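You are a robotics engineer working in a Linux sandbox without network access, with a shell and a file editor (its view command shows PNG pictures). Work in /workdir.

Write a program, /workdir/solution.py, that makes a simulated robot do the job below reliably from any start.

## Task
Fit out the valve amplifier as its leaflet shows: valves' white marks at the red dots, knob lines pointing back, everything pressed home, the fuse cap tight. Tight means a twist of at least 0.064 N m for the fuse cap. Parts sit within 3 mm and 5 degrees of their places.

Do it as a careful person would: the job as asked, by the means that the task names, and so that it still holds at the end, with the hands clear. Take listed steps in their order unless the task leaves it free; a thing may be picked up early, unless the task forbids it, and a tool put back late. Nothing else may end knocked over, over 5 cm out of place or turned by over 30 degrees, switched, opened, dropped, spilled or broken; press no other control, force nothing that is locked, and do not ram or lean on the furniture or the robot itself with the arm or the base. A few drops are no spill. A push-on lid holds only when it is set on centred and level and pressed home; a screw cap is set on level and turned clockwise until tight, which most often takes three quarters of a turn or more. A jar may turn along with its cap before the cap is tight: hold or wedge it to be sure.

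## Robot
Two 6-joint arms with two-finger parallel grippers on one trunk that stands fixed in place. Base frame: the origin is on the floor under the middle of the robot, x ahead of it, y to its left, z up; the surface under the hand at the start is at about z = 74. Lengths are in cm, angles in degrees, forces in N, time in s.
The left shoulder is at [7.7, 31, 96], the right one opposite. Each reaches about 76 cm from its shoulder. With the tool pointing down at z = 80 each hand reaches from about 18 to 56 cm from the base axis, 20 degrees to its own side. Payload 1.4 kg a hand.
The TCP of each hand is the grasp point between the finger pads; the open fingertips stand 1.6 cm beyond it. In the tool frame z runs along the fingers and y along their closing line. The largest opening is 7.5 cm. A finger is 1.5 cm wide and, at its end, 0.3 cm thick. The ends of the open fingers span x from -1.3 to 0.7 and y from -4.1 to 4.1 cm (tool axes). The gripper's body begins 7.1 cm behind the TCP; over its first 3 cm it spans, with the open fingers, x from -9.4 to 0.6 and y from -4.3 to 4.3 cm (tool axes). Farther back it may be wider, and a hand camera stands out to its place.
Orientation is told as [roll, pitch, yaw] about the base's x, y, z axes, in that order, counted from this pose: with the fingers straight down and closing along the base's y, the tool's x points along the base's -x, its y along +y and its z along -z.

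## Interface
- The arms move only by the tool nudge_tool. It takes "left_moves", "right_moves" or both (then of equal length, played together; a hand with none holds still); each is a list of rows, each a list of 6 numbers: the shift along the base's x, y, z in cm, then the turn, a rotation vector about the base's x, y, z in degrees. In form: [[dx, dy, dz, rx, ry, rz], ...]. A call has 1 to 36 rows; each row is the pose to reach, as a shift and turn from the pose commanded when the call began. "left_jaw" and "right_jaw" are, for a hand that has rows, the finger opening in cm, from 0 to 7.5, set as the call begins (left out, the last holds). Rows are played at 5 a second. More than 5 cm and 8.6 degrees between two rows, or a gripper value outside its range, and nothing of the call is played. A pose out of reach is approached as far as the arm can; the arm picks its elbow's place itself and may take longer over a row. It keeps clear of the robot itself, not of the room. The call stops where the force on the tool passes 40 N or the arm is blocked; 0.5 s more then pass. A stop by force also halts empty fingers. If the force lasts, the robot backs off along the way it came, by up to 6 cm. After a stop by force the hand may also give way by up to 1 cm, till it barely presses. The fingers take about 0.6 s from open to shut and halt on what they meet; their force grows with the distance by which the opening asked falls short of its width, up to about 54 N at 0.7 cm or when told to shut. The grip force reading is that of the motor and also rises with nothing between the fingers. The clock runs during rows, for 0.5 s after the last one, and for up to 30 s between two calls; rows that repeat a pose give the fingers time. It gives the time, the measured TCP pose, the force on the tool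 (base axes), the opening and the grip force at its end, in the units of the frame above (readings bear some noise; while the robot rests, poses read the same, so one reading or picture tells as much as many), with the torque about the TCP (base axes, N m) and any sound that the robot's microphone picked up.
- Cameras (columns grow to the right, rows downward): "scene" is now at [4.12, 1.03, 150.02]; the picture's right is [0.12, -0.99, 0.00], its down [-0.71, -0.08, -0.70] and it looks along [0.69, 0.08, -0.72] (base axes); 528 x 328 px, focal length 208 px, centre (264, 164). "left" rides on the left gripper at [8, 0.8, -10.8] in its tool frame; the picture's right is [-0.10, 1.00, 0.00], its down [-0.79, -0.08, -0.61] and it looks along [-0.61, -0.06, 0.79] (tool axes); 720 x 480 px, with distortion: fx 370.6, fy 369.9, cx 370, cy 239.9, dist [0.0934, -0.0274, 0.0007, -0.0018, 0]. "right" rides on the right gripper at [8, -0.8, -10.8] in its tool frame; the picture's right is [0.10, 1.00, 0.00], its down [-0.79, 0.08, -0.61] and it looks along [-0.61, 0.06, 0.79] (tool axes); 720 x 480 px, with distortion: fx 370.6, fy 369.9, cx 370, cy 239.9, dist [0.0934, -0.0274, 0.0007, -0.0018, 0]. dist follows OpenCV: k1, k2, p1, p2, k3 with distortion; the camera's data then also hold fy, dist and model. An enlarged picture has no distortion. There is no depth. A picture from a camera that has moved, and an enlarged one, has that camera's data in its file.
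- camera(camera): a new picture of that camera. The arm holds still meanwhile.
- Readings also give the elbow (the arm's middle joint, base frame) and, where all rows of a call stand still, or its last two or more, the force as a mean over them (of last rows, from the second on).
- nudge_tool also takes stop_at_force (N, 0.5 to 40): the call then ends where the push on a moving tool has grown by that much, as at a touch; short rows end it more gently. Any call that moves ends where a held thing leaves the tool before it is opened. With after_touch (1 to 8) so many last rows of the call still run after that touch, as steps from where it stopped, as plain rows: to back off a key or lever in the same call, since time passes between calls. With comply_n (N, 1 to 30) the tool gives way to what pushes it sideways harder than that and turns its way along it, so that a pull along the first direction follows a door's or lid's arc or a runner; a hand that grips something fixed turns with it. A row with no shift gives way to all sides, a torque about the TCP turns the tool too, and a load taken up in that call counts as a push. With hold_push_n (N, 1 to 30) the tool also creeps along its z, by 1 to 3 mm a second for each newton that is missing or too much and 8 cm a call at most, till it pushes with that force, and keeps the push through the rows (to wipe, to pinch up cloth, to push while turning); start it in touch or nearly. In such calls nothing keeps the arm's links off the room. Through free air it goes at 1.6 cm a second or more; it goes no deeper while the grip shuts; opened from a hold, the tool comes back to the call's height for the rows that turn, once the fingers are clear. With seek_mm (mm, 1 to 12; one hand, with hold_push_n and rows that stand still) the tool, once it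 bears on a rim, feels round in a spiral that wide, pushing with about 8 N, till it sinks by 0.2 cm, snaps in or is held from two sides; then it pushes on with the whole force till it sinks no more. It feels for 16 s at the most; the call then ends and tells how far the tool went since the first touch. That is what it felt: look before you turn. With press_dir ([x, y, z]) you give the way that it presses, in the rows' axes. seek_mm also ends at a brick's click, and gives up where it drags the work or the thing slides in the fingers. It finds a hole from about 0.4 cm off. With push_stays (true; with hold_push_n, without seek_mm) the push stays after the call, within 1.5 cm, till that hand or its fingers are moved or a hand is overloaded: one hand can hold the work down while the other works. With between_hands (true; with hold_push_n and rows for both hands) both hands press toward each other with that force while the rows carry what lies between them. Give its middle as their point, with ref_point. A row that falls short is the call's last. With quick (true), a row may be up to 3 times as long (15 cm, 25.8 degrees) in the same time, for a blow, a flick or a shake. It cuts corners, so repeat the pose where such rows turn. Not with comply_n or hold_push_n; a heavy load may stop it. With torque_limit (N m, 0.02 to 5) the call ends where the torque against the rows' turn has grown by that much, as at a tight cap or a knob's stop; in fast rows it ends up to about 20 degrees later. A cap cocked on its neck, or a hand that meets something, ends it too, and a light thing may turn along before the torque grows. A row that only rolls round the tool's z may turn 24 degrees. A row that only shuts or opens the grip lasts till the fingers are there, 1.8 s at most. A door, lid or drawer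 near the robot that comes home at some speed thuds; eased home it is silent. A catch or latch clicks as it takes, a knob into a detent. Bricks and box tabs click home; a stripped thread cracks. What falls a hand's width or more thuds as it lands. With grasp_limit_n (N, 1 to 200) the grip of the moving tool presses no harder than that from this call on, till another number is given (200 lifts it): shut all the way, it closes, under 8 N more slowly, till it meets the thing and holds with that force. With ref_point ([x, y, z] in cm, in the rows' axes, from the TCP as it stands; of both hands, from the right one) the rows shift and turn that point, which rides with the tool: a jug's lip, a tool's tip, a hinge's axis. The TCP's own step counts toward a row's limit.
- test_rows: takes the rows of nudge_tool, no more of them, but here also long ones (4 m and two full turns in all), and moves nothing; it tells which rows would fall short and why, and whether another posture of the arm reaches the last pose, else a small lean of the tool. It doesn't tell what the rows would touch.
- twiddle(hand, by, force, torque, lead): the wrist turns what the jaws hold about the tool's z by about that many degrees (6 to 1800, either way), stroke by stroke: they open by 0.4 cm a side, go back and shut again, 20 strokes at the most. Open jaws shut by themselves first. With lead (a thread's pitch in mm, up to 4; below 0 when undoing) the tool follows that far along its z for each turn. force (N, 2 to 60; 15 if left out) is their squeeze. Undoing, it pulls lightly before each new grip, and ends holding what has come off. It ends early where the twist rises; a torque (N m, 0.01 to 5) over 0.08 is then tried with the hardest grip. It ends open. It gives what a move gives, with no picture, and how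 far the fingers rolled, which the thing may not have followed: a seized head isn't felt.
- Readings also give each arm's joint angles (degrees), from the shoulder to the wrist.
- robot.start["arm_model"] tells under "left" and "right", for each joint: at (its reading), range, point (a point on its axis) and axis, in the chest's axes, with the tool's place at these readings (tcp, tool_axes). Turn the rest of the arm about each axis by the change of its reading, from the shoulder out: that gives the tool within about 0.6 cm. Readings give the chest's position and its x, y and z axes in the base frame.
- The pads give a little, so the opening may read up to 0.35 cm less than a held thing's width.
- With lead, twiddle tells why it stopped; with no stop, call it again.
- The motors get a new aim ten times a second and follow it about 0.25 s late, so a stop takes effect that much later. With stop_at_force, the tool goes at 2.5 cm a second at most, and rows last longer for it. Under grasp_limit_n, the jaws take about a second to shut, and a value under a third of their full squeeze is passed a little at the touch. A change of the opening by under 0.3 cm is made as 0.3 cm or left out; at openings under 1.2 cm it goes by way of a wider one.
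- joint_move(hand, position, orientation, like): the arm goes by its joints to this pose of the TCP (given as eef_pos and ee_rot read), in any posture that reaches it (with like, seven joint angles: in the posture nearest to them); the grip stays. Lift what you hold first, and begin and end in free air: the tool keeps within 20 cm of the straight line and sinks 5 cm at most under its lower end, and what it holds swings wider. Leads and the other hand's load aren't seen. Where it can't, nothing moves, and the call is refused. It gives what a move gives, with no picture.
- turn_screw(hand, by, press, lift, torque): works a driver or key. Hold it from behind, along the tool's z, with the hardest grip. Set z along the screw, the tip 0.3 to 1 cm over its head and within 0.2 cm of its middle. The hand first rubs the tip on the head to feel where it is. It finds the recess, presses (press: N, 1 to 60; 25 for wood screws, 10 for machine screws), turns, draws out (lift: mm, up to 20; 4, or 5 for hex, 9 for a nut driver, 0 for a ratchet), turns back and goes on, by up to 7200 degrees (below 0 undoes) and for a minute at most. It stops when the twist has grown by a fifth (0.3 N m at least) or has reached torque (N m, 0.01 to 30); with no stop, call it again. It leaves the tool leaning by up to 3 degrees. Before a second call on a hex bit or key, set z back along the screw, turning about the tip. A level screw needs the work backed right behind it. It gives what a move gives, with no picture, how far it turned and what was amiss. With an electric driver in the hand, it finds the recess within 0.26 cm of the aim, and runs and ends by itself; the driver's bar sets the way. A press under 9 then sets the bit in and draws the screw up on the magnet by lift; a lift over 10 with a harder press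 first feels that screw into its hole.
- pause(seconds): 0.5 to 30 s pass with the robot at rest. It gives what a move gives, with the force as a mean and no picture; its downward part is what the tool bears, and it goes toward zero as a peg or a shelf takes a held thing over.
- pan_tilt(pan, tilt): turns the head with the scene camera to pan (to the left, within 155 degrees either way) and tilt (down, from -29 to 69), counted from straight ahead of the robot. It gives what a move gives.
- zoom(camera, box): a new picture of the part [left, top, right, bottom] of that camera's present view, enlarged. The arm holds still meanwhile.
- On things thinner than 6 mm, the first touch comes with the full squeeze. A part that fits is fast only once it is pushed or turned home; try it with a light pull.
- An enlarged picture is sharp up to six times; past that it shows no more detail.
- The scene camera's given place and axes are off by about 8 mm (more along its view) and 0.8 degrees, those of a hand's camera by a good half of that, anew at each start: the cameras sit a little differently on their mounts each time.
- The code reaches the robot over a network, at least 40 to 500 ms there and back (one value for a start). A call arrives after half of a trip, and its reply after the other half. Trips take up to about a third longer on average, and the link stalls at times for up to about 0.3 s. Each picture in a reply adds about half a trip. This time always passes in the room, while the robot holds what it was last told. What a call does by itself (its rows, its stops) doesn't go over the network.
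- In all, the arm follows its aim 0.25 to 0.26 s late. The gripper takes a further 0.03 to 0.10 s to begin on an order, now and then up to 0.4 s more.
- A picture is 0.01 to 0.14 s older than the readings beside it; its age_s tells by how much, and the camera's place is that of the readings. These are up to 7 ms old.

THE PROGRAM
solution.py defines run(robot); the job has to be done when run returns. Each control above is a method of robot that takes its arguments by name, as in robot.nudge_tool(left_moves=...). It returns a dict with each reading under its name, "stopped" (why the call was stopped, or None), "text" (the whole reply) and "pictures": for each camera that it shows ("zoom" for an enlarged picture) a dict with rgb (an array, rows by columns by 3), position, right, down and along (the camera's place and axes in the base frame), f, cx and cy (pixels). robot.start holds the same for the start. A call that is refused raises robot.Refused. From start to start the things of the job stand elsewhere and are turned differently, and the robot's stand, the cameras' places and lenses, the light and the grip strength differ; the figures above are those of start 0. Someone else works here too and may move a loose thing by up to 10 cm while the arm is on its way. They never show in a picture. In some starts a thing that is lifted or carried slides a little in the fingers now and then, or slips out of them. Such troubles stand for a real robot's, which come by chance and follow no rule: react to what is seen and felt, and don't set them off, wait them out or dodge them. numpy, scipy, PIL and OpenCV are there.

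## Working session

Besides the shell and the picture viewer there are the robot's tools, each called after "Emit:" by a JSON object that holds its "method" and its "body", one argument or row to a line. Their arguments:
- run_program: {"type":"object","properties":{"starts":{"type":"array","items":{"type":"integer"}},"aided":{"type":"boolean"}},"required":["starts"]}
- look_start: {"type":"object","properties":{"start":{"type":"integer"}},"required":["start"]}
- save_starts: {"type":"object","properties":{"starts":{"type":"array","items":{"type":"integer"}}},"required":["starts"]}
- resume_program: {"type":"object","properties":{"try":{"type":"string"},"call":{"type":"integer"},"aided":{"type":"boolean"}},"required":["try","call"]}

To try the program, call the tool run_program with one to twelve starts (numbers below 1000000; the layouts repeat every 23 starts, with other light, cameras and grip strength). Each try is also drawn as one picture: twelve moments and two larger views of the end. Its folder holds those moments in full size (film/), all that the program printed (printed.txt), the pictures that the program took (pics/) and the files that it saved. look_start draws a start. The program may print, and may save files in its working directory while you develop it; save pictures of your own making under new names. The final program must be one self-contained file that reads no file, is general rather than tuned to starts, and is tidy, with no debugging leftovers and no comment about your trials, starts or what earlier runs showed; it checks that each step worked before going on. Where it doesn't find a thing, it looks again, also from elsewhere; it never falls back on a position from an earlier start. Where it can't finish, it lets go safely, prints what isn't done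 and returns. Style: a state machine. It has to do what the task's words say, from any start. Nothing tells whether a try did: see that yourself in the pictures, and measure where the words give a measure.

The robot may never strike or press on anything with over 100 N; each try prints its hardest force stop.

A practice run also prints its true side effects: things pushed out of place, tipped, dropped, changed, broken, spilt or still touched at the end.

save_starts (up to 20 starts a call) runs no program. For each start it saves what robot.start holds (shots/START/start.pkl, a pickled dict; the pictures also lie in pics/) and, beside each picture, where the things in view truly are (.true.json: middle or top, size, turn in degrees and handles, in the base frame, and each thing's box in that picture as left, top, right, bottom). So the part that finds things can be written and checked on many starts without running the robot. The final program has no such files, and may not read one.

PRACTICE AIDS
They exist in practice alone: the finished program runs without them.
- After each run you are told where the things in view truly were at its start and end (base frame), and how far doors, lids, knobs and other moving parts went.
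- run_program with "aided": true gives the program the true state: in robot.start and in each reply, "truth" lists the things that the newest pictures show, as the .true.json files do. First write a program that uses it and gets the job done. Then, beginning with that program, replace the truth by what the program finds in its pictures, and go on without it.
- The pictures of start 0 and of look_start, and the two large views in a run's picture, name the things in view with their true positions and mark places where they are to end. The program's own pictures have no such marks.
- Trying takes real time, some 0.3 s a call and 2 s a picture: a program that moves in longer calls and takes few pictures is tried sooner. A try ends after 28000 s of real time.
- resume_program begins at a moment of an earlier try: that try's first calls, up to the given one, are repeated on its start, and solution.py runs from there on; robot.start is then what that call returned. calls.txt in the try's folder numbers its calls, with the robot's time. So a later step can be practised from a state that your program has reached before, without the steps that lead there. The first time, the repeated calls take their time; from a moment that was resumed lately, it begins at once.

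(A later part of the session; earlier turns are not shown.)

```bash
cd /workdir && cat src/model.py src/parts.py
```

```text
# ------------------------------------------------- the amplifier and its parts
# The amplifier's frame lies on the table under its middle, x toward its back.

TABLE = 74.0
SOCKET_TOP = 6.9
PLATE = SOCKET_TOP - 1.7
SOCKET_Y = {"driver": 8.8, "output L": 2.7, "output R": -3.1, "rectifier": -8.9}
HOLES = np.array([(-0.6, 0.595), (-0.6, -0.595), (0.55, 0.555), (0.55, -0.555), (-1.39, 0.0)])
FRONT_ROW = -5.84
DIALS = {"small knob": (6.2, 1.448), "large knob": (0.0, 1.9)}
HOLDER_Y = -8.5
SOCKET = Lathe([(1.8, PLATE), (1.8, SOCKET_TOP)])
SHAFT = Lathe([(0.62, PLATE), (0.62, PLATE + 0.25), (0.3, PLATE + 0.25), (0.3, PLATE + 1.49)])
HOLDER = Lathe([(0.937, PLATE), (0.937, PLATE + 1.3), (0.625, PLATE + 1.3), (0.625, PLATE + 2.13)])
TRANSFORMERS = [Box((4.0, 5.5, PLATE), (8.4, 10.9, 10.2)), Box((4.0, -1.1, PLATE), (8.4, 4.3, 10.2)),
                Box((4.0, -11.1, PLATE), (8.4, -3.4, 11.4))]
CHASSIS = [(Box((-8.5, -12, 0), (8.5, 12, PLATE)), np.eye(4)),
           *((Box((-8.7, -0.6, 0), (8.7, 0.6, PLATE + 0.2)), pose((0, y, 0))) for y in (-12.6, 12.6))]
FITTINGS = ([(SOCKET, pose((0, y, 0))) for y in SOCKET_Y.values()]
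            + [(SHAFT, pose((FRONT_ROW, y, 0))) for y, _ in DIALS.values()]
            + [(HOLDER, pose((FRONT_ROW, HOLDER_Y, 0)))] + [(box, np.eye(4)) for box in TRANSFORMERS])


def amplifier_marks(eye, screens=()):
    """Holes, dots, dial ticks and edges of the amplifier that can be seen from the eye."""
    marks = Marks([(x, y + dy, SOCKET_TOP) for y in SOCKET_Y.values() for x, dy in HOLES], (1, 0, 0), 0.21)
    for y, radius in DIALS.values():
        angles = np.radians(27.0 * np.arange(-5, 6))
        marks += Marks([(FRONT_ROW + radius * math.cos(a), y + radius * math.sin(a), PLATE) for a in angles],
                       (1, 0, 0), 0.1)
    marks += line_marks((-8.31, -11.5, PLATE - 0.13), (-8.31, 11.5, PLATE - 0.13), 0.7)
    for y in (-11.9, 11.92):
        marks += line_marks((-8, y, PLATE - 0.04), (3.5, y, PLATE - 0.04), 0.7)
    for box in TRANSFORMERS:
        low, high = box.middle[1] - box.half[1] + 0.5, box.middle[1] + box.half[1] - 0.5
        marks += line_marks((4.03, low, PLATE), (4.03, high, PLATE), 0.9)
    for y in SOCKET_Y.values():
        marks += ring_marks(1.77, SOCKET_TOP - 0.03, 0.8).moved(pose((0, y, 0)))
    at = vec(FRONT_ROW, HOLDER_Y, 0)
    corners = list(zip(HOLDER.r, HOLDER.z))
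    holder = flank_marks(*corners[:2], eye - at, 0.2) + flank_marks(*corners[2:], eye - at, 0.2)
    for corner in (corners[0], corners[1], corners[3], (0.34, HOLDER.top - 0.02)):
        holder += ring_marks(*corner, 0.25)
    marks += holder.moved(pose(at))
    solids = [(shape, place, -0.06) for shape, place in FITTINGS] + list(screens)
    return marks[~hidden(marks.points, eye, solids)]


def finger_marks(opening):
    """The outline of the two fingers as their own camera sees it, in the tool frame."""
    outer = [(0.45, 0.27, 1.55), (0.45, 0.74, -1.08), (0.5, 1.24, -2.4), (0.55, 1.77, -3.8)]
    inner = [(0.35, 0.0, 1.6), (-0.75, 0.0, 1.6), (-2.6, 0.06, -0.4), (-4.08, 0.12, -2.4)]
    marks = Marks()
    for side in (-1, 1):
        for corners in (outer, inner):
            corners = [(x, side * (opening / 2 + y), z) for x, y, z in corners]
            for start, end in zip(corners, corners[1:]):
                marks += line_marks(start, end, 0.2)
        marks += Marks([(0.42, side * (opening / 2 + y), 1.6) for y in (0.1, 0.135, 0.17)], (0, 1, 0))
    return marks
RED, GOLD, WOOD, BLUE, DARK, BRIGHT = range(6)


class Badge:
    """A white stripe that shows how a round thing is turned: (x, z) points along it, and half its angle."""

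    def __init__(self, points, half):
        self.points, self.half = np.insert(np.array(points, float), 1, 0.0, axis=1), int(half)

    def shown(self, eye, solids):
        """How much of the stripe the eye would see, for every tenth degree by which the thing may be turned."""
        points = np.concatenate([self.points @ rot_z(angle).T for angle in range(0, 360, 10)])
        return ndimage.minimum_filter1d(1 - hidden(points, eye, solids).reshape(36, -1).mean(axis=1), 3, mode="wrap")

    def turn(self, view, T, solids):
        """By how many degrees the thing at T has to be turned for its stripe to match the picture, or None."""
        points = np.array([self.points @ rot_z(angle).T for angle in range(360)])
        pixels = view.project(apply(T, points))
        seen = ~hidden(points.reshape(-1, 3), inverse(T)[:3, 3], solids).reshape(360, -1) & view.contains(pixels)
        colours = np.log(view.sample(pixels) + 8)
        shade = seen * (2 * colours.min(axis=-1) - colours.max(axis=-1))

        def mean(offset, reach):
            sums = np.array([shade.sum(axis=1), seen.sum(axis=1)], float)
            total, count = np.roll(ndimage.uniform_filter1d(sums, 2 * reach + 1, mode="wrap"), -offset, axis=1)
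            return np.where(count > 0.3 * len(self.points), total / np.maximum(count, 0.01), np.nan)

        contrast = np.nan_to_num(mean(0, self.half - 1) - np.maximum(mean(self.half + 5, 3), mean(-self.half - 5, 3)))
        across, along = np.gradient(pixels.mean(axis=1), axis=0), pixels[:, -1] - pixels[:, 0]
        area = np.abs(across[:, 0] * along[:, 1] - across[:, 1] * along[:, 0])
        contrast[area < 0.28 * area.max()] = 0.0
        best = int(contrast.argmax())
        rival = contrast[np.abs(wrap(np.arange(360) - best)) > 2 * self.half].max()
        return float(wrap(best)) if contrast[best] > max(0.35, 1.5 * rival) else None


class Swatch:
    """Points of a thing that have one colour, and points round them that have not."""

    def __init__(self, colour, inside, outside):
        self.colour, self.points = colour, np.r_[inside, outside]
        self.weights = np.r_[np.full(len(inside), 1 / len(inside)), np.full(len(outside), -1 / len(outside))]


def circle(radius, height, count=12):
    angle = np.linspace(0, 2 * np.pi, count, endpoint=False)
    return np.c_[radius * np.cos(angle), radius * np.sin(angle), np.full(count, height)]


def lattice(xs, ys, height):
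    return np.array([(x, y, height) for x in xs for y in ys], float)


class Thing:
    """Something that can be fitted to a picture, by the circles and outlines of its round body."""
    angular = False      # whether its outline changes as it turns
    badge = None         # the stripe that shows the turn of a round thing, where that matters
    turn_seen = False    # whether this stripe has been seen
    rings = ()           # sharp circular edges, as (radius, height)
    flanks = ()          # sharp outlines, as pairs of (radius, height)
    spacing = 0.12       # distance between marks along an edge
    enough = 35          # marks that have to be in view for it to be measured
    swatches = ()        # its colours, by which it is told from afar
    grain = 0.3          # step of a search for these colours
    yaws = (0,)          # turns that this search tries
    stands = 0.0         # height of its frame over the table where it is laid out
    holder = None        # the block in which it stands, or the amplifier once it is fitted
    place = None         # its pose in the base frame, once it is found
    former = None        # the point at which it stood before it went missing
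    likeness = 0.0       # how well the head last saw its colours at its place

    def details(self, eye):
        return Marks()

    def match(self, view, T, screens):
        """1 if the picture shows that this thing and not one of a like shape is at T, -1 if another, 0 if unsure."""
        return 1

    def marks(self, eye, screens):
        """The marks that can be seen from the eye (own frame) past the screens."""
        marks = self.details(eye)
        for ring in self.rings:
            marks += ring_marks(*ring, self.spacing)
        for flank in self.flanks:
            marks += flank_marks(*flank, eye, self.spacing)
        return marks[~hidden(marks.points, eye, [(self.opaque, np.eye(4), -0.04)] + screens)]


class Amplifier(Thing):
    name, angular, grain, yaws = "amplifier", True, 1.2, range(-90, 91, 10)
    body = Box((-8.7, -13.2, 0), (8.7, 13.2, PLATE))
    swatches = (Swatch(BRIGHT, lattice((-7, -4, -1, 2), range(-10, 11, 4), PLATE),
                       np.r_[lattice((-10.5, 6.5), range(-10, 11, 4), PLATE), lattice((-6, -2, 2), (-14, 14), PLATE)]),
                Swatch(DARK, lattice((-8.5,), range(-10, 11, 2), PLATE / 2),
                       lattice((-6.5, -11.5), range(-10, 11, 4), 2.5)))

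    def __init__(self, valves):
        self.valves = valves

    def marks(self, eye, screens):
        """Its own marks, and the collars of the valves that hide so many of these once they are fitted."""
        marks = amplifier_marks(eye, screens)
        for valve in self.valves:
            if valve.holder is self:
                collar = valve.collar_marks(eye - valve.seat[:3, 3]).moved(valve.seat)
                solids = [(shape, at, -0.09 if shape is valve.body else margin) for shape, at, margin in screens]
                marks += collar[~hidden(collar.points, eye, solids)]
        return marks


class Block(Thing):
    """A wooden block in which parts stand."""
    angular = True

    def __init__(self, name, depth, width, height, holes):
        self.name, self.holes = name, holes
        self.clear()
        self.body = self.opaque = Box((-depth / 2, -width / 2, 0), (depth / 2, width / 2, height))
        self.grain, self.yaws = depth / 16 + 0.1, range(-45, 45, 10) if depth == width else range(-90, 90, 15)
        shares = np.linspace(-0.5, 0.5, 5)
        rim = np.r_[lattice(shares, (-0.5, 0.5), 0), lattice((-0.5, 0.5), shares[1:-1], 0)]
        self.swatches = (Swatch(WOOD, rim * (depth - 1.4, width - 1.4, 0) + UP * height,
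                                rim * (depth + 3, width + 3, 0) + UP * height / 2),)

    def clear(self):
        """Forget what stands in which hole."""
        self.unknown = list(self.holes)          # holes whose parts have not shown their stripes yet
        self.evidence = collections.Counter()    # how much speaks for each pair of part and hole
        self.stand_ins = []                      # solids for those of these holes that may hold an unknown part

    def details(self, eye):
        (x, y, z), marks = self.body.high, Marks()
        corners = [(x, y), (-x, y), (-x, -y), (x, -y)]
        for first, second in zip(corners, corners[1:] + corners[:1]):
            for start, end in (((*first, 0), (*second, 0)), ((*first, z), (*second, z)), ((*first, 0), (*first, z))):
                marks += line_marks(start, end, x / 10)
        return marks


class Part(Thing):
    """A loose part. Its frame lies in the middle of its underside, x toward the amplifier's back when fitted."""
    hangs = 0.0          # how far it reaches below its frame
    draw = 0.0           # how far it sticks in the block that holds it
    pad = (-0.3, 0.0, 0.8)
    squeeze = 40.0
    leeway = 0.08        # how far off it may be aimed at its opening
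    probes = (0.5, 1.2)  # how far beyond that opening the hand is sent to try it
    shove = 0.0          # force that it takes to get it into that opening
    askew = 180.0        # turn on its seat beyond which it is set on anew
    fastening = "press"  # the state that makes it fast
    faint = False        # whether it is better found by its block than by itself
    leans = range(10, 56, 5)
    turns = range(-90, 91, 10)

    def __init__(self, name, profile, seat, gates, grip_height):
        self.name, self.seat = name, pose(seat)
        self.body = self.opaque = Lathe(profile)
        self.gates, self.grip_height = gates, grip_height
        self.width = 2 * float(self.body.radius_at(grip_height))
        self.shoulder = self.body.z[self.body.r >= self.width / 2].max()    # the highest point that is as wide as this
        self.standoff = self.body.top - grip_height + 3.5

    @property
    def guide(self):
        """The thing that the hand steers by on its way to the part."""
        return self.holder if self.faint and self.holder is not None else self

    def hold(self, heading, lean, back=0.0):
        """The tool's pose in the part's frame, drawn back along the fingers by so much."""
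        R = hand_rotation(heading, lean)
        return pose(vec(0, 0, self.grip_height) - R @ (self.pad + back * UP), R)

    def further_turn(self, view, T):
        """By how many degrees an enlarged picture shows the part turned from T, where its edges tell too little."""
        return 0.0

    def skin(self):
        """Points round the part, with room below it for a slide in the fingers."""
        heights = np.linspace(-self.hangs - 1.0, self.body.top, 5)
        return np.concatenate([circle(self.body.radius, z, 8) for z in heights])


class Valve(Part):
    stands, hangs, draw, pad, enough = 2.0, 1.4, 1.4, (0.0, 0.0, 0.0), 100
    turns, probes, shove = range(-50, 51, 10), (0.5,), 14.0
    badge = Badge([(-1.48, z) for z in np.linspace(0.4, 1.7, 6)], 8.2)

    def __init__(self, name, colour, height, collar, disc, bulbous):
        self.glass, self.collar, self.colour = [(1.4, 2.3), (1.4, height - 1.35)], collar, colour
        if bulbous:
            self.glass = [(1.35, 2.3), (1.74, 0.425 * height), (1.9, 0.617 * height), (1.36, 0.797 * height),
                          (1.36, height - 1.22)]
        profile = [(1.46, 0), (1.46, collar), *self.glass, (1.1, height - 0.45), (0.5, height)]
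        super().__init__(name, profile, (0, SOCKET_Y[name], SOCKET_TOP), (1.45,), 0.59 * height if bulbous else 5.0)
        self.opaque = Lathe([(1.46, 0), (1.46, collar), (0.5, collar), (0.5, 3.0), (0.85, 3.0), (0.85, disc),
                             (1.15, disc), (1.15, height - 0.75), (0.5, height - 0.15)])
        self.rings = ((1.46, 0.0), (1.46, collar), (1.362, collar), (1.16, disc))
        self.flanks = (((1.46, 0.05), (1.46, 2.05)), *zip(self.glass, self.glass[1:]))

    def match(self, view, T, screens):
        """Valves are told apart by the colour of their collars."""
        eye, points = inverse(T)[:3, 3], np.concatenate([circle(1.46, z, 36) for z in (0.6, 1.0, 1.4)])
        points = points[(unit(eye - points) * unit(points * (1, 1, 0))).sum(axis=1) > 0.2]
        pixels = view.project(apply(T, points[~hidden(points, eye, screens)]))
        pixels = pixels[view.contains(pixels)]
        if len(pixels) < 18:
            return 0
        red, green, blue = np.log(np.median(view.sample(pixels), axis=0) + 6)
        shown = {RED: red > green + 0.65, BLUE: blue > green + 0.15, DARK: blue < green < red < green + 0.5}
        return 1 if shown[self.colour] else -int(any(shown.values()))

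    def collar_marks(self, eye):
        marks = flank_marks((1.45, 0.1), (1.45, 2.0), eye, self.spacing)
        for y, z in ((-0.21, 0.01), (0.21, self.collar + 0.04)):
            marks += ring_marks(1.41, z, self.spacing) + line_marks((-1.474, y, 0.25), (-1.474, y, 1.85), self.spacing)
        return marks

    def details(self, eye):
        marks = dome_marks(*self.glass[-1], self.body.top, eye)
        for side in (-1, 1):
            marks += line_marks((-1.474, side * 0.21, 0.25), (-1.474, side * 0.21, 1.85), 0.08)
            pin = vec(-0.6, side * 0.595, 0)
            marks += flank_marks((0.184, -1.27), (0.184, 0), eye - pin, 0.1).moved(pose(pin))
        for z in (0.18, self.collar - 0.18):
            marks += line_marks((-1.474, -0.15, z), (-1.474, 0.15, z), 0.08)
        return marks


class Shield(Part):
    pad, spacing, enough, fastening = (0.0, 0.0, 0.0), 0.2, 50, "slide"
    rings = ((2.05, 0.0), (2.0, 9.6), (0.78, 9.6))
    flanks = (((2.05, 0.1), (2.05, 9.4)),)
    swatches = (Swatch(DARK, circle(0.3, 9.6, 4), circle(1.4, 9.6)),)

    def __init__(self):
        super().__init__("shield", [(2.05, 0), (2.05, 9.6)], (0, SOCKET_Y["driver"], PLATE), (9.1, 1.7), 7.6)


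class Fuse(Part):
    stands, draw, squeeze, spacing, fastening, faint = 0.4, 1.2, 25.0, 0.05, "lower", True
    rings = ((0.3175, 0.055), (0.263, 0.61), (0.3175, 2.645), (0.263, 3.2))
    flanks = (((0.3175, 0.08), (0.3175, 0.52)), ((0.292, 0.7), (0.292, 2.5)), ((0.3175, 2.68), (0.3175, 3.12)))

    def __init__(self):
        super().__init__("fuse", [(0.3175, 0), (0.3175, 3.2)], (FRONT_ROW, HOLDER_Y, PLATE), (2.13,), 2.75)
        self.opaque = Lathe([(0.26, 0), (0.3175, 0.055), (0.3175, 0.55), (0.26, 0.61), (0, 0.61), (0, 2.59),
                             (0.26, 2.59), (0.3175, 2.645), (0.3175, 3.145), (0.26, 3.2)])


class Cap(Part):
    fastening, leans, enough = "set_on", (35, 40), 27
    rings = ((0.98, 0.0), (0.91, 2.2))
    flanks = (((0.99, 0.05), (0.99, 2.05)),)
    swatches = (Swatch(DARK, circle(0.65, 1.1, 8), circle(2.4, 1.1)),)

    def __init__(self):
        super().__init__("fuse cap", [(1.0, 0), (1.0, 2.2)], (FRONT_ROW, HOLDER_Y, PLATE + 1.3), (0.83,), 1.55)


class Knob(Part):
    spacing, enough, squeeze, askew = 0.07, 55, 50.0, 4.0

    def __init__(self, name, radius, colour):
        skirt, self.face = 1.1 * radius, 0.9 * radius
        profile = [(skirt, 0), (skirt, 0.2), (radius, 0.35), (radius, 1.76), (self.face, 1.9)]
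        super().__init__(name, profile, (FRONT_ROW, DIALS[name][0], PLATE + 0.3), (1.3,), 1.4)
        self.swatches = (Swatch(colour, circle(0.65 * radius, 1.0, 8), circle(radius + 1.4, 1.0)),)
        self.badge = Badge([(x * self.face, 1.92) for x in np.linspace(0.45, 0.9, 6)], 7.0 / self.face)
        self.rings, self.flanks = ((skirt, 0.0), (self.face, 1.9)), (((radius - 0.02, 0.5), (radius - 0.02, 1.7)),)

    def details(self, eye):
        """The outline of the line, which is a raised bar: the top of its far side and the foot of its near side."""
        near = math.copysign(0.085, eye[1])
        return sum((line_marks((0.2, y, z), (self.face - 0.05, y, z), 0.05) for y, z in ((-near, 1.926), (near, 1.9))),
                   Marks())

    def further_turn(self, view, T):
        """The small turn at which the bar's top and near side, each of any colour, best explain the picture."""
        points = lattice(self.face * np.linspace(0.3, 0.8, 25), np.linspace(-0.25, 0.25, 51), 1.92)
        pixels, eye = view.project(apply(T, points)), inverse(T)[:3, 3] - points.mean(axis=0)
        along, across = unit(pixels[-1] - pixels[50]), pixels[50] - pixels[0]
        blur, colours = 0.92 / abs(np.linalg.det([along, across])), view.sample(pixels)

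        def misfit(turn):
            y = np.sign(eye[1]) * (points[:, 1] - points[:, 0] * math.radians(turn))
            steps = special.erf((y[:, None] - (-0.08, 0.08, 0.08 + 0.02 * abs(eye[1]) / eye[2])) / blur)
            shapes = np.c_[np.diff(steps), points]
            return np.square(colours - shapes @ np.linalg.lstsq(shapes, colours, rcond=None)[0]).sum()

        turn = min(np.linspace(-8, 8, 81), key=misfit)
        return turn if abs(turn) < 7.5 else 0.0


def parts_in_order():
    return [Valve("rectifier", RED, 8.7, 2.087, 7.15, True), Valve("output R", DARK, 9.3, 2.11, 7.5, True),
            Valve("output L", DARK, 9.3, 2.11, 7.5, True), Valve("driver", BLUE, 7.4, 2.16, 6.61, False),
            Shield(), Fuse(), Cap(), Knob("small knob", 1.05, RED), Knob("large knob", 1.45, GOLD)]


# The robot's own base plate, in the base frame, and an arm's first two joints, round its foot.
ROBOT_PLATE = Box((-8.2, -43.2, 79.8), (16.2, 43.2, 86.2))
SHOULDER = Lathe([(4.3, -10.0), (4.3, -5.0), (6.2, -3.0), (6.2, 7.0)])
# What the hands keep out of, in the amplifier's frame: the bench's side wall, and its back with the leaflets.
WALLS = (Box((-90, -70, -10), (40, -59, 80)), Box((25, -70, 0), (40, 70, 30)))
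```

```bash
cd /workdir && cat src/arm.py src/find.py
```

```text
# -------------------------------------------------------------------- arms

class Trouble(Exception):
    """A step did not go as it should."""


class Stopped(Trouble):
    """A move was cut short."""


class Belief:
    """Kalman filter of how far the hand truly is from where the motors put it."""
    OFFSET, SAG, FOOT, TWIST = slice(0, 6), slice(6, 10), slice(10, 13), slice(13, 16)
    PLAY, TARGET = slice(16, 22), slice(22, 26)
    SPREAD = vec(1.3, 1.0, 1.2, 2.0, 2.0, 2.0, 0.6, 0.6, 0.6, 0.6, 1.2, 1.2, 0.2, 0.5, 0.5, 0.5,
                 0.2, 0.25, 0.3, 0.5, 0.5, 0.5, 0.0, 0.0, 0.0, 0.0)
    LEVERS = vec(45.0, 25.0, 8.0, 8.0)

    def __init__(self, kinematics):
        self.kinematics = kinematics
        self.state = np.zeros(len(self.SPREAD))
        self.covariance = np.diag(self.SPREAD ** 2)
        self.joints, self.target = np.zeros(6), None

    def aim_at(self, thing):
        """From now on the place of this thing is estimated along with the hand's."""
        self.target = thing
        self.covariance[self.TARGET] = self.covariance[:, self.TARGET] = 0.0
        self.covariance[self.TARGET, self.TARGET] = np.diag(vec(0.5, 0.5, 0.05, 8.0) ** 2)

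    def place(self, thing, state):
        if thing is not self.target:
            return thing.place
        x, y, z, turn = state[self.TARGET]
        return stepped(thing.place, vec(x, y, z, 0, 0, turn))

    def kept(self, q):
        """How much of the play seen at the last look still holds at these joint angles."""
        return 0.97 * math.exp(-np.linalg.norm(q - self.joints) / 40.0)

    def tool(self, q, state=None):
        if state is None:
            state = self.state.copy()
            state[self.PLAY] *= self.kept(q)
        points, axes, T = self.kinematics.frames(q)
        lever = np.cross(axes, apply(T, (-4.4, 0, -12)) - points)[1:5, 2] / self.LEVERS
        true = q + state[self.OFFSET] + state[self.PLAY] + np.r_[0, state[self.SAG] * lever, 0]
        return shifted(self.kinematics.frames(true)[2], state[self.FOOT]) @ pose(rotation=rot(state[self.TWIST]))

    def joints_for(self, goal):
        """Motor angles that bring the true hand to the goal, or None."""
        aim = goal
        for _ in range(4):
            q = self.kinematics.solve(aim, slack=0.25)
            if q is None:
                return None
            aim = stepped(goal, difference(self.kinematics.frames(q)[2], self.tool(q)))
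        return self.kinematics.solve(aim)

    def slopes(self, q, point):
        """Shift of a tool point and turn of the true hand for a degree at each joint."""
        at = pose(point)
        return np.array([difference(self.tool(q + 0.01 * e) @ at, self.tool(q) @ at) / 0.01 for e in np.eye(6)]).T

    def expect(self, q, mount, thing):
        """Pose of a thing in the hand camera's frame, and its slopes against the state."""
        keep = np.ones(len(self.state))
        keep[self.PLAY] = self.kept(q)
        self.state, self.joints = self.state * keep, q
        self.covariance = self.covariance * np.outer(keep, keep) + np.diag((1 - keep ** 2) * self.SPREAD ** 2)

        def seen(state):
            return inverse(self.tool(q, state) @ mount) @ self.place(thing, state)

        T = seen(self.state)
        return T, np.array([own_step(seen(self.state + 0.01 * e), T) / 0.01 for e in np.eye(len(self.state))]).T

    def learn(self, slopes, spread, step, remaining):
        gain = self.covariance @ slopes.T @ np.linalg.inv(spread)
        self.state = self.state + gain @ step
        self.covariance = self.covariance - gain @ (spread - remaining) @ gain.T
        if self.target is not None:
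            self.target.place = self.place(self.target, self.state)
        self.state[self.TARGET] = 0.0


class Viewer:
    """One of the cameras; camera is where it is believed to be."""
    doubt = 0.4    # cm by which its height over the table may be off

    def __init__(self, link, name):
        self.link, self.name = link, name
        self.lens = View(link.robot.start["pictures"][name])

    def hand(self, margin):
        """What rides in front of the lens, as screens in the camera's frame."""
        return []

    def picture(self):
        return View(self.link.robot.camera(camera=self.name)["pictures"][self.name])

    def close_up(self, points, border):
        """An enlarged picture round points of the base frame."""
        points, size = apply(inverse(self.camera), points), self.lens.size
        pixels = self.lens.project(points)
        half = np.ptp(pixels, axis=0) / 2 + border * self.lens.focal / max(points[:, 2].mean(), 1.0)
        half = size * np.clip((half / size).max(), 1 / 12, 0.48)
        middle = np.clip((pixels.min(axis=0) + pixels.max(axis=0)) / 2, half, size - half)
        box = np.r_[middle - half, middle + half].tolist()
        return View(self.link.robot.zoom(camera=self.name, box=box)["pictures"]["zoom"])


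class Head(Viewer):
    def __init__(self, link):
        super().__init__(link, "scene")
        self.error, self.doubt = np.eye(4), 1.0

    @property
    def camera(self):
        return self.lens.pose @ self.error

    def correct(self, camera):
        """Take this for the camera's true pose."""
        self.error, self.doubt = inverse(self.lens.pose) @ camera, 0.2

    def face(self, point):
        way = point - self.camera[:3, 3]
        self.link.call("pan_tilt", pan=bearing(way), tilt=min(math.degrees(math.asin(-unit(way)[2])), 68.0))
        self.lens = self.picture()


class Arm(Viewer):
    """One arm: its commanded pose, its readings and moves that allow for the joints' friction."""
    FRICTION = vec(0.2, 0.8, 0.25, 0.25, 0.3, 0.25)
    FINEST = vec(0.04, 0.08, 0.12, 0.06, 0.06, 0.12)
    STIFFNESS = vec(80.0, 80.0, 80.0, 10.0, 10.0, 10.0)

    def __init__(self, link, side):
        super().__init__(link, side)
        self.side = side
        self.kinematics = Kinematics(link.robot.start["arm_model"][side], vec(0, 0, link.reading["chest position"][2]))
        self.belief = Belief(self.kinematics)
        self.command = self.read
        self.mount = inverse(self.read) @ self.lens.pose
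        self.held = None

    @property
    def read(self):
        turn = Rotation.from_euler("xyz", self.link.reading[self.side + "_ee_rot"], degrees=True)
        return pose(self.link.reading[self.side + "_eef_pos"], turn.as_matrix() @ TOOL_DOWN)

    @property
    def joints(self):
        q = self.kinematics.solve(self.read)
        return q if q is not None else np.delete(vec(*self.link.reading[self.side + "_joint angles"]), 2)

    @property
    def tool(self):
        return self.belief.tool(self.joints)

    @property
    def camera(self):
        return self.tool @ self.mount

    def hand(self, margin):
        return [(Gripper(self.opening), inverse(self.mount), margin)]

    def limbs(self):
        """Upper arm, forearm and hand as rough screens in the base frame."""
        points, _, tool = self.kinematics.frames(self.joints)
        chain, screens = [points[0], points[2], points[3], apply(tool, (-4.4, 0, -4))], []
        for start, end in zip(chain, chain[1:]):
            way, length = end - start, np.linalg.norm(end - start)
            turn = rot_z(bearing(way)) @ rot_y(math.degrees(math.acos(way[2] / length)))
            screens.append((Lathe([(4.5, -4), (4.5, length + 4)]), pose(start, turn), 0.0))
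        return screens

    @property
    def opening(self):
        return self.link.reading[self.side + "_opening"]

    def allows(self, q):
        return bool(((q > self.kinematics.limits[:, 0] + 1) & (q < self.kinematics.limits[:, 1] - 1)).all())

    def posture(self, goal):
        q = self.belief.joints_for(goal)
        if q is None:
            raise Trouble("a pose is out of reach")
        return q

    def play(self, poses, jaw=None, **options):
        """Command these poses, one to a row."""
        for first in range(0, len(poses), 36):
            part = poses[first:first + 36]
            arguments = {self.side + "_moves": [difference(T, self.command).tolist() for T in part]}
            if jaw is not None:
                arguments[self.side + "_jaw"] = float(jaw)
            reply = self.link.call("nudge_tool", **arguments, **options)
            self.command = part[-1]
            if reply["stopped"] or "out of reach" in reply["text"]:
                self.anchor()
            if reply["stopped"]:
                raise Stopped(f"the {self.side} arm {reply['stopped']}")

    def anchor(self):
        """Command the pose that the arm has now. Rows count from the command, which a stop leaves unknown."""
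        reading, self.command = self.link.reading, self.read
        with contextlib.suppress(self.link.robot.Refused):
            self.link.call("joint_move", hand=self.side, position=reading[self.side + "_eef_pos"],
                           orientation=reading[self.side + "_ee_rot"], like=reading[self.side + "_joint angles"])

    def glide(self, path, pace=1.0, rest=0, **options):
        """Command the joints through a list of postures, in rows that are short enough."""
        poses, last = [], self.command
        q = self.kinematics.solve(last)
        q = self.joints if q is None else q
        for goal in path:
            for share in np.linspace(0, 1, 2 + int(4 * np.abs(goal - q).max()))[1:]:
                T = self.kinematics.frames(q + share * (goal - q))[2]
                step = difference(T, last)
                if np.linalg.norm(step[:3]) > 3.0 * pace or np.linalg.norm(step[3:]) > 6.0 * pace:
                    poses.append(T)
                    last = T
            q = goal
        poses += [self.kinematics.frames(q)[2]] * (1 + rest)
        self.play(poses, **options)

    @property
    def trail(self):
        """How far each joint's command is ahead of the joint."""
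        ordered = self.kinematics.solve(self.command)
        return np.zeros(6) if ordered is None else ordered - self.joints

    def follow(self, path, push=0.0, point=(0, 0, 0), rest=0, **options):
        """Move the true hand through the poses, each joint led by what its friction takes; push presses it down."""
        q, lead, poses = self.joints, np.clip(self.trail, -2 * self.FRICTION, 2 * self.FRICTION), []
        for goal in path:
            ahead = self.posture(goal)
            lead = np.clip(lead + 6 * (ahead - q), -self.FRICTION, self.FRICTION)
            q = ahead
            poses.append(self.kinematics.frames(q + lead + self.wind_up(q, push, point))[2])
        self.play(poses + poses[-1:] * rest, **options)

    def line(self, goal, step=1.0, **options):
        start, way = self.tool, difference(goal, self.tool)
        count = max(1, math.ceil(max(np.linalg.norm(way[:3]) / step, np.linalg.norm(way[3:]) / (3 * step))))
        self.follow([stepped(start, way * k / count) for k in range(1, count + 1)], **options)

    def settle(self, goal, point, within, tries=5, upward=UP):
        """Bring a point of the tool to where the goal has it. A miss along upward counts for little.

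        The large joints stick and slip, so the last millimetres are left to the wrist."""
        weights = np.diag(vec(1, 1, 0.2, 0.04, 0.04, 0.04))
        weights[:2, 2] = -upward[:2]
        for _ in range(tries):
            q, trail = self.joints, self.trail
            off = weights @ np.r_[apply(goal, point) - apply(self.tool, point), difference(goal, self.tool)[3:]]
            if np.linalg.norm(off) < within:
                return
            slopes = weights @ self.belief.slopes(q, point)
            for joints in ([3, 4, 5], [1, 3, 4, 5], [0, 1, 3, 4, 5], range(6)):
                gap = np.zeros(6)
                gap[joints] = np.linalg.lstsq(slopes[:, joints], off, rcond=0.002)[0]
                if np.linalg.norm(off - slopes @ gap) < 0.8 * within:
                    break
            moves, way = np.abs(gap) > self.FINEST, np.sign(gap)
            if not moves.any():
                return
            ahead = way * np.clip(way * trail + 0.3 * self.FRICTION, 0.6 * self.FRICTION, 2.0)
            self.glide([q + np.where(moves, gap + ahead, 0.8 * trail)])

    def arc(self, point):
        """How a point of the tool moves for each cm that the shoulder alone lifts it."""
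        slope = self.belief.slopes(self.joints, point)[:3, 1]
        return slope / slope[2]

    def sink(self, point, depth):
        """Lower a point of the tool by the shoulder alone; the other joints stick, so it cannot stray."""
        q, trail = self.joints, self.trail
        last = math.copysign(self.FRICTION[1], depth) - depth / self.belief.slopes(q, point)[2, 1]
        leads = np.linspace(trail[1], last, 4 + int(4 * abs(depth)))[1:]
        self.play([self.kinematics.frames(q + np.r_[0.8 * trail[0], lead, 0.8 * trail[2:]])[2] for lead in leads])

    def touch_down(self, point):
        """Lower a point of the tool step by step until something bears it."""
        for _ in range(8):
            height = apply(self.tool, point)[2]
            self.sink(point, 0.7)
            if apply(self.tool, point)[2] > height - 0.3:
                break

    def wind_up(self, q, force, point):
        """How far the joints' commands must lead them for a point of the tool to press down with this force."""
        return np.degrees(-force * np.degrees(self.belief.slopes(q, point)[2]) / 100 / self.STIFFNESS) if force else 0.0

    def bear(self, force, point, attitude, rock=0.0):
        """Press a point of the tool down, the hand turned as in the pose attitude, and rock the hand about that point.

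        The robot ends a very firm push as a stop, which takes the push off again."""
        pivot = apply(self.tool, point)

        def pressing(lean):
            R = rot(lean) @ attitude[:3, :3]
            q = self.posture(pose(pivot - R @ point, R))
            return q + self.wind_up(q, force, point)

        with contextlib.suppress(Stopped):
            self.glide([pressing(np.zeros(3))], pace=1.25, rest=1)
            if rock:
                self.play([self.kinematics.frames(pressing(lean))[2] for lean in circle(rock, 0.0, 12)] * 2)

    def feel_for_hole(self):
        """Press lightly down and round, until what the hand holds sinks in."""
        with contextlib.suppress(Stopped):
            self.play([self.command] * 2, hold_push_n=6, seek_mm=5, press_dir=[0, 0, -1])
            self.anchor()

    def relax(self):
        """Take the push off whatever the hand touches."""
        for _ in range(2):
            self.glide([self.joints], pace=0.5, rest=1)

    def grip(self, opening, rows=4, **options):
        self.play([self.command] * rows, jaw=opening, **options)


class Link:
    """The robot with its newest reading."""

    def __init__(self, robot):
        self.robot, self.reading, self.sounds = robot, robot.start, []

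    def call(self, name, **arguments):
        self.reading = getattr(self.robot, name)(**arguments)
        self.sounds += [line for line in self.reading["text"].split("\n") if line.startswith("heard")]
        return self.reading

    def snapped(self):
        """Whether a part has been heard to snap home, and not to pop out again."""
        heard = " ".join(self.sounds)
        return heard.rfind("snap") > heard.rfind("pop")
# ------------------------------------------------------ finding things from afar

ZONE = Box((-32, -50, 0), (20, 40, 0))    # where things are looked for, round the amplifier


def ramp(values, low, high):
    return np.clip((values - low) / (high - low), 0, 1)


class Finding:
    """Where a fit puts a thing that stands upright at a known height, and how sure that is."""

    def __init__(self, subject, fit, camera, height):
        found, eye = camera @ fit.T @ subject.spin, camera[:3, 3]
        ray = found[:3, 3] - eye
        self.place = pose(eye + ray * (height - eye[2]) / ray[2], rot_z(bearing(found[:3, 0])))
        self.fit, self.turn_seen, self.likeness, self.match = fit, subject.turn_seen, 0.0, 0


class Outlook:
    """A camera's present view, in which things are looked for by their colours and then, enlarged, by their edges."""

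    def __init__(self, viewer, view, room):
        self.viewer, self.view, self.room, self.camera = viewer, view, room, viewer.camera
        self.eye, self.back = self.camera[:3, 3], inverse(self.camera)
        table = self.eye * (1, 1, 0) + UP * TABLE + disc(100, 2.0)
        table = table[self.sees(table) & (table[:, 0] > 0)]
        grey = np.median(view.sample(self.pixels(table)) if len(table) > 20 else view.rgb.reshape(-1, 3), axis=0)
        shade = np.log((cv2.GaussianBlur(view.rgb, (0, 0), 0.8) + 6) / (grey + 6))
        red, blue, light = shade[..., 0] - shade[..., 1], shade[..., 2] - shade[..., 1], shade.max(axis=2)
        warm = ramp(red - blue, 0.25, 0.45) * ramp(-blue - 0.3 * red, -0.05, 0.1)
        yellow = ramp(-blue - 1.5 * red, 0.0, 0.15)
        self.colours = [ramp(red + 0.8 * blue, 0.25, 0.5) * ramp(red, 0.3, 0.5), warm * yellow, warm * (1 - yellow),
                        ramp(blue - red, 0.25, 0.5), ramp(-light, 0.35, 0.65), ramp(light, 0.15, 0.35)]

    def pixels(self, points):
        return self.view.project(apply(self.back, points))

    def shows(self, points):
        return self.view.contains(self.pixels(points)) & (apply(self.back, points)[..., 2] > 5)

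    def sees(self, points, without=None):
        """Which points are in the picture with nothing known in front of them."""
        seen = self.shows(points)
        screens = self.room.screens(without) + moved_screens(self.camera, self.viewer.hand(0.15))
        seen[seen] = ~hidden(points[seen], self.eye, screens)
        return seen

    def likeness(self, thing, points, yaw=0.0):
        """How well the picture has the thing's colours if it stands at each of the points."""
        scores = []
        for swatch in thing.swatches:
            pixels = self.pixels(points[:, None] + swatch.points @ rot_z(yaw).T)
            scores.append(self.view.sample(pixels, self.colours[swatch.colour]) @ swatch.weights)
        return np.mean(scores, axis=0)

    def likeness_in_place(self, thing):
        return self.likeness(thing, thing.place[None, :3, 3], bearing(thing.place[:3, 0]))[0]

    def guesses(self, thing, around, zone):
        """The best few poses in a zone round a pose at which the picture has the thing's colours."""
        points = apply(around, zone.grid(thing.grain, 0.0))
        tell = thing.swatches[0].points[0, 2] * UP
        points, options = points[self.shows(points + tell)], []
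        for yaw in bearing(around[:3, 0]) + np.array(thing.yaws if len(points) else []):
            score = self.likeness(thing, points, yaw)
            options.append(np.c_[points, np.full(len(points), yaw), score][score > 0.3])
        options, found = np.concatenate(options or [np.zeros((0, 5))]), []
        options = options[self.sees(options[:, :3] + tell, without=thing)]
        while len(options) and len(found) < 5:
            best = options[options[:, 4].argmax()]
            found.append(pose(best[:3], rot_z(best[3])))
            options = options[(np.linalg.norm(options[:, :3] - best[:3], axis=1) > 6 * thing.grain)
                              | (np.abs(wrap(2 * (options[:, 3] - best[3]))) > 50)]
        return found

    def close_up(self, thing, places):
        return self.viewer.close_up(np.concatenate([apply(place, thing.body.corners()) for place in places]), 3.0)

    def measure(self, thing, guess, view, doubt):
        subject = Subject(thing, self.back @ guess, self.viewer, self.room)
        fit = subject.fit(view, variances(doubt, doubt, max(0.3 * doubt, self.viewer.doubt), 0.7, 0.7, 6.0))
        finding = Finding(subject, fit, self.camera, guess[2, 3])
        if fit.support > GOOD:
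            finding.match = thing.match(view, fit.T @ subject.spin, subject.screens(fit.T))
        if thing.swatches:
            finding.likeness = self.likeness(thing, finding.place[None, :3, 3], bearing(finding.place[:3, 0]))[0]
        return finding

    def find(self, thing, around, zone):
        """The best finding of a thing that stands on the table, or None."""
        findings = []
        for guess in self.guesses(thing, around, zone):
            finding = self.measure(thing, guess, self.close_up(thing, [guess]), 1.3 * thing.grain)
            if finding.fit.support > 0.6 and finding.likeness > 0.4 and self.room.has_room_for(thing, finding.place):
                findings.append(finding)
                if finding.fit.support > 0.75:
                    break
        return max(findings, key=lambda finding: finding.fit.support + finding.likeness, default=None)

    def fill(self, block):
        """Tell in which holes of the block those of its parts stand that are not yet known, and how they are turned."""
        parts = [part for part in self.room.riders(block) if not part.turn_seen]
        places = {hole: block.place @ pose((*hole, parts[0].stands)) for hole in block.unknown}
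        largest = max((part.body for part in parts), key=lambda body: body.top)
        if parts[0].place is None:
            block.stand_ins = [(largest, place) for place in places.values()]
        view = self.close_up(parts[0], places.values())
        for part, hole in itertools.product(parts, places):
            finding = self.measure(part, places[hole], view, 0.12)
            shape = min(1.0, finding.fit.count / 300) * (finding.fit.support - 0.45)
            block.evidence[part.name, hole] += shape + 0.5 * finding.match
        order = max(itertools.permutations(places, len(parts)),
                    key=lambda order: math.fsum(block.evidence[part.name, hole] for part, hole in zip(parts, order)))
        for part, hole in zip(parts, order):
            part.place = places[hole]
        block.stand_ins = [(largest, places[hole]) for hole in places
                           if hole not in order and max(block.evidence[part.name, hole] for part in parts) > -0.15]
        for part, hole in zip(parts, order):
            finding = self.measure(part, part.place, view, 0.12)
            part.place[:3, :3], part.turn_seen = finding.place[:3, :3], finding.turn_seen
            if part.turn_seen:
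                block.unknown.remove(hole)
        if all(part.turn_seen for part in parts):
            block.stand_ins = []

    def look_for(self, things):
        """Note the places of those things that are in view, and of the parts that stand in them."""
        for thing in things:
            finding = self.find(thing, self.room.amplifier.place, ZONE)
            if finding is not None:
                thing.place, thing.turn_seen = finding.place, finding.turn_seen
                if self.room.riders(thing):
                    self.fill(thing)


class Coverage:
    """How likely each spot of the table is to hold a missing thing."""

    def __init__(self, room):
        cells = ZONE.grid(4.0, 1.0)
        cells = cells[room.amplifier.body.distance(cells) > 1]
        self.cells, self.looks = apply(room.amplifier.place, cells), 0
        self.odds = np.exp(-(np.linalg.norm(cells, axis=1) / 35) ** 2)
        self.odds[ROBOT_PLATE.distance(self.cells * (1, 1, 0) + UP * ROBOT_PLATE.middle[2]) < 0.5] *= 0.05
        for thing in room.missing():
            if thing.former is not None:
                self.odds *= 1 + 19 * (np.linalg.norm((self.cells - thing.former)[:, :2], axis=1) < 12)

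    def open_to(self, eye, screens=()):
        return ~hidden(self.cells, eye, [(ROBOT_PLATE, np.eye(4), 2.0), *screens])

    def note(self, outlook, screens=()):
        self.odds[outlook.sees(self.cells) & self.open_to(outlook.eye, screens)] *= 0.2
        self.looks += 1

    def worth(self, spot, eye):
        """The share of the odds round a spot that an eye sees past the robot's plate."""
        near = self.odds * (np.linalg.norm(self.cells - spot, axis=1) < 9)
        return near @ self.open_to(eye) / near.sum()

    def next_spot(self):
        nearness = np.exp(-np.square(self.cells[:, None] - self.cells).sum(axis=2) / 10.0 ** 2)
        best = int((self.odds * (nearness @ self.odds)).argmax())
        self.odds *= 1 - 0.5 * nearness[best]
        self.looks += 0.25
        return self.cells[best]
```

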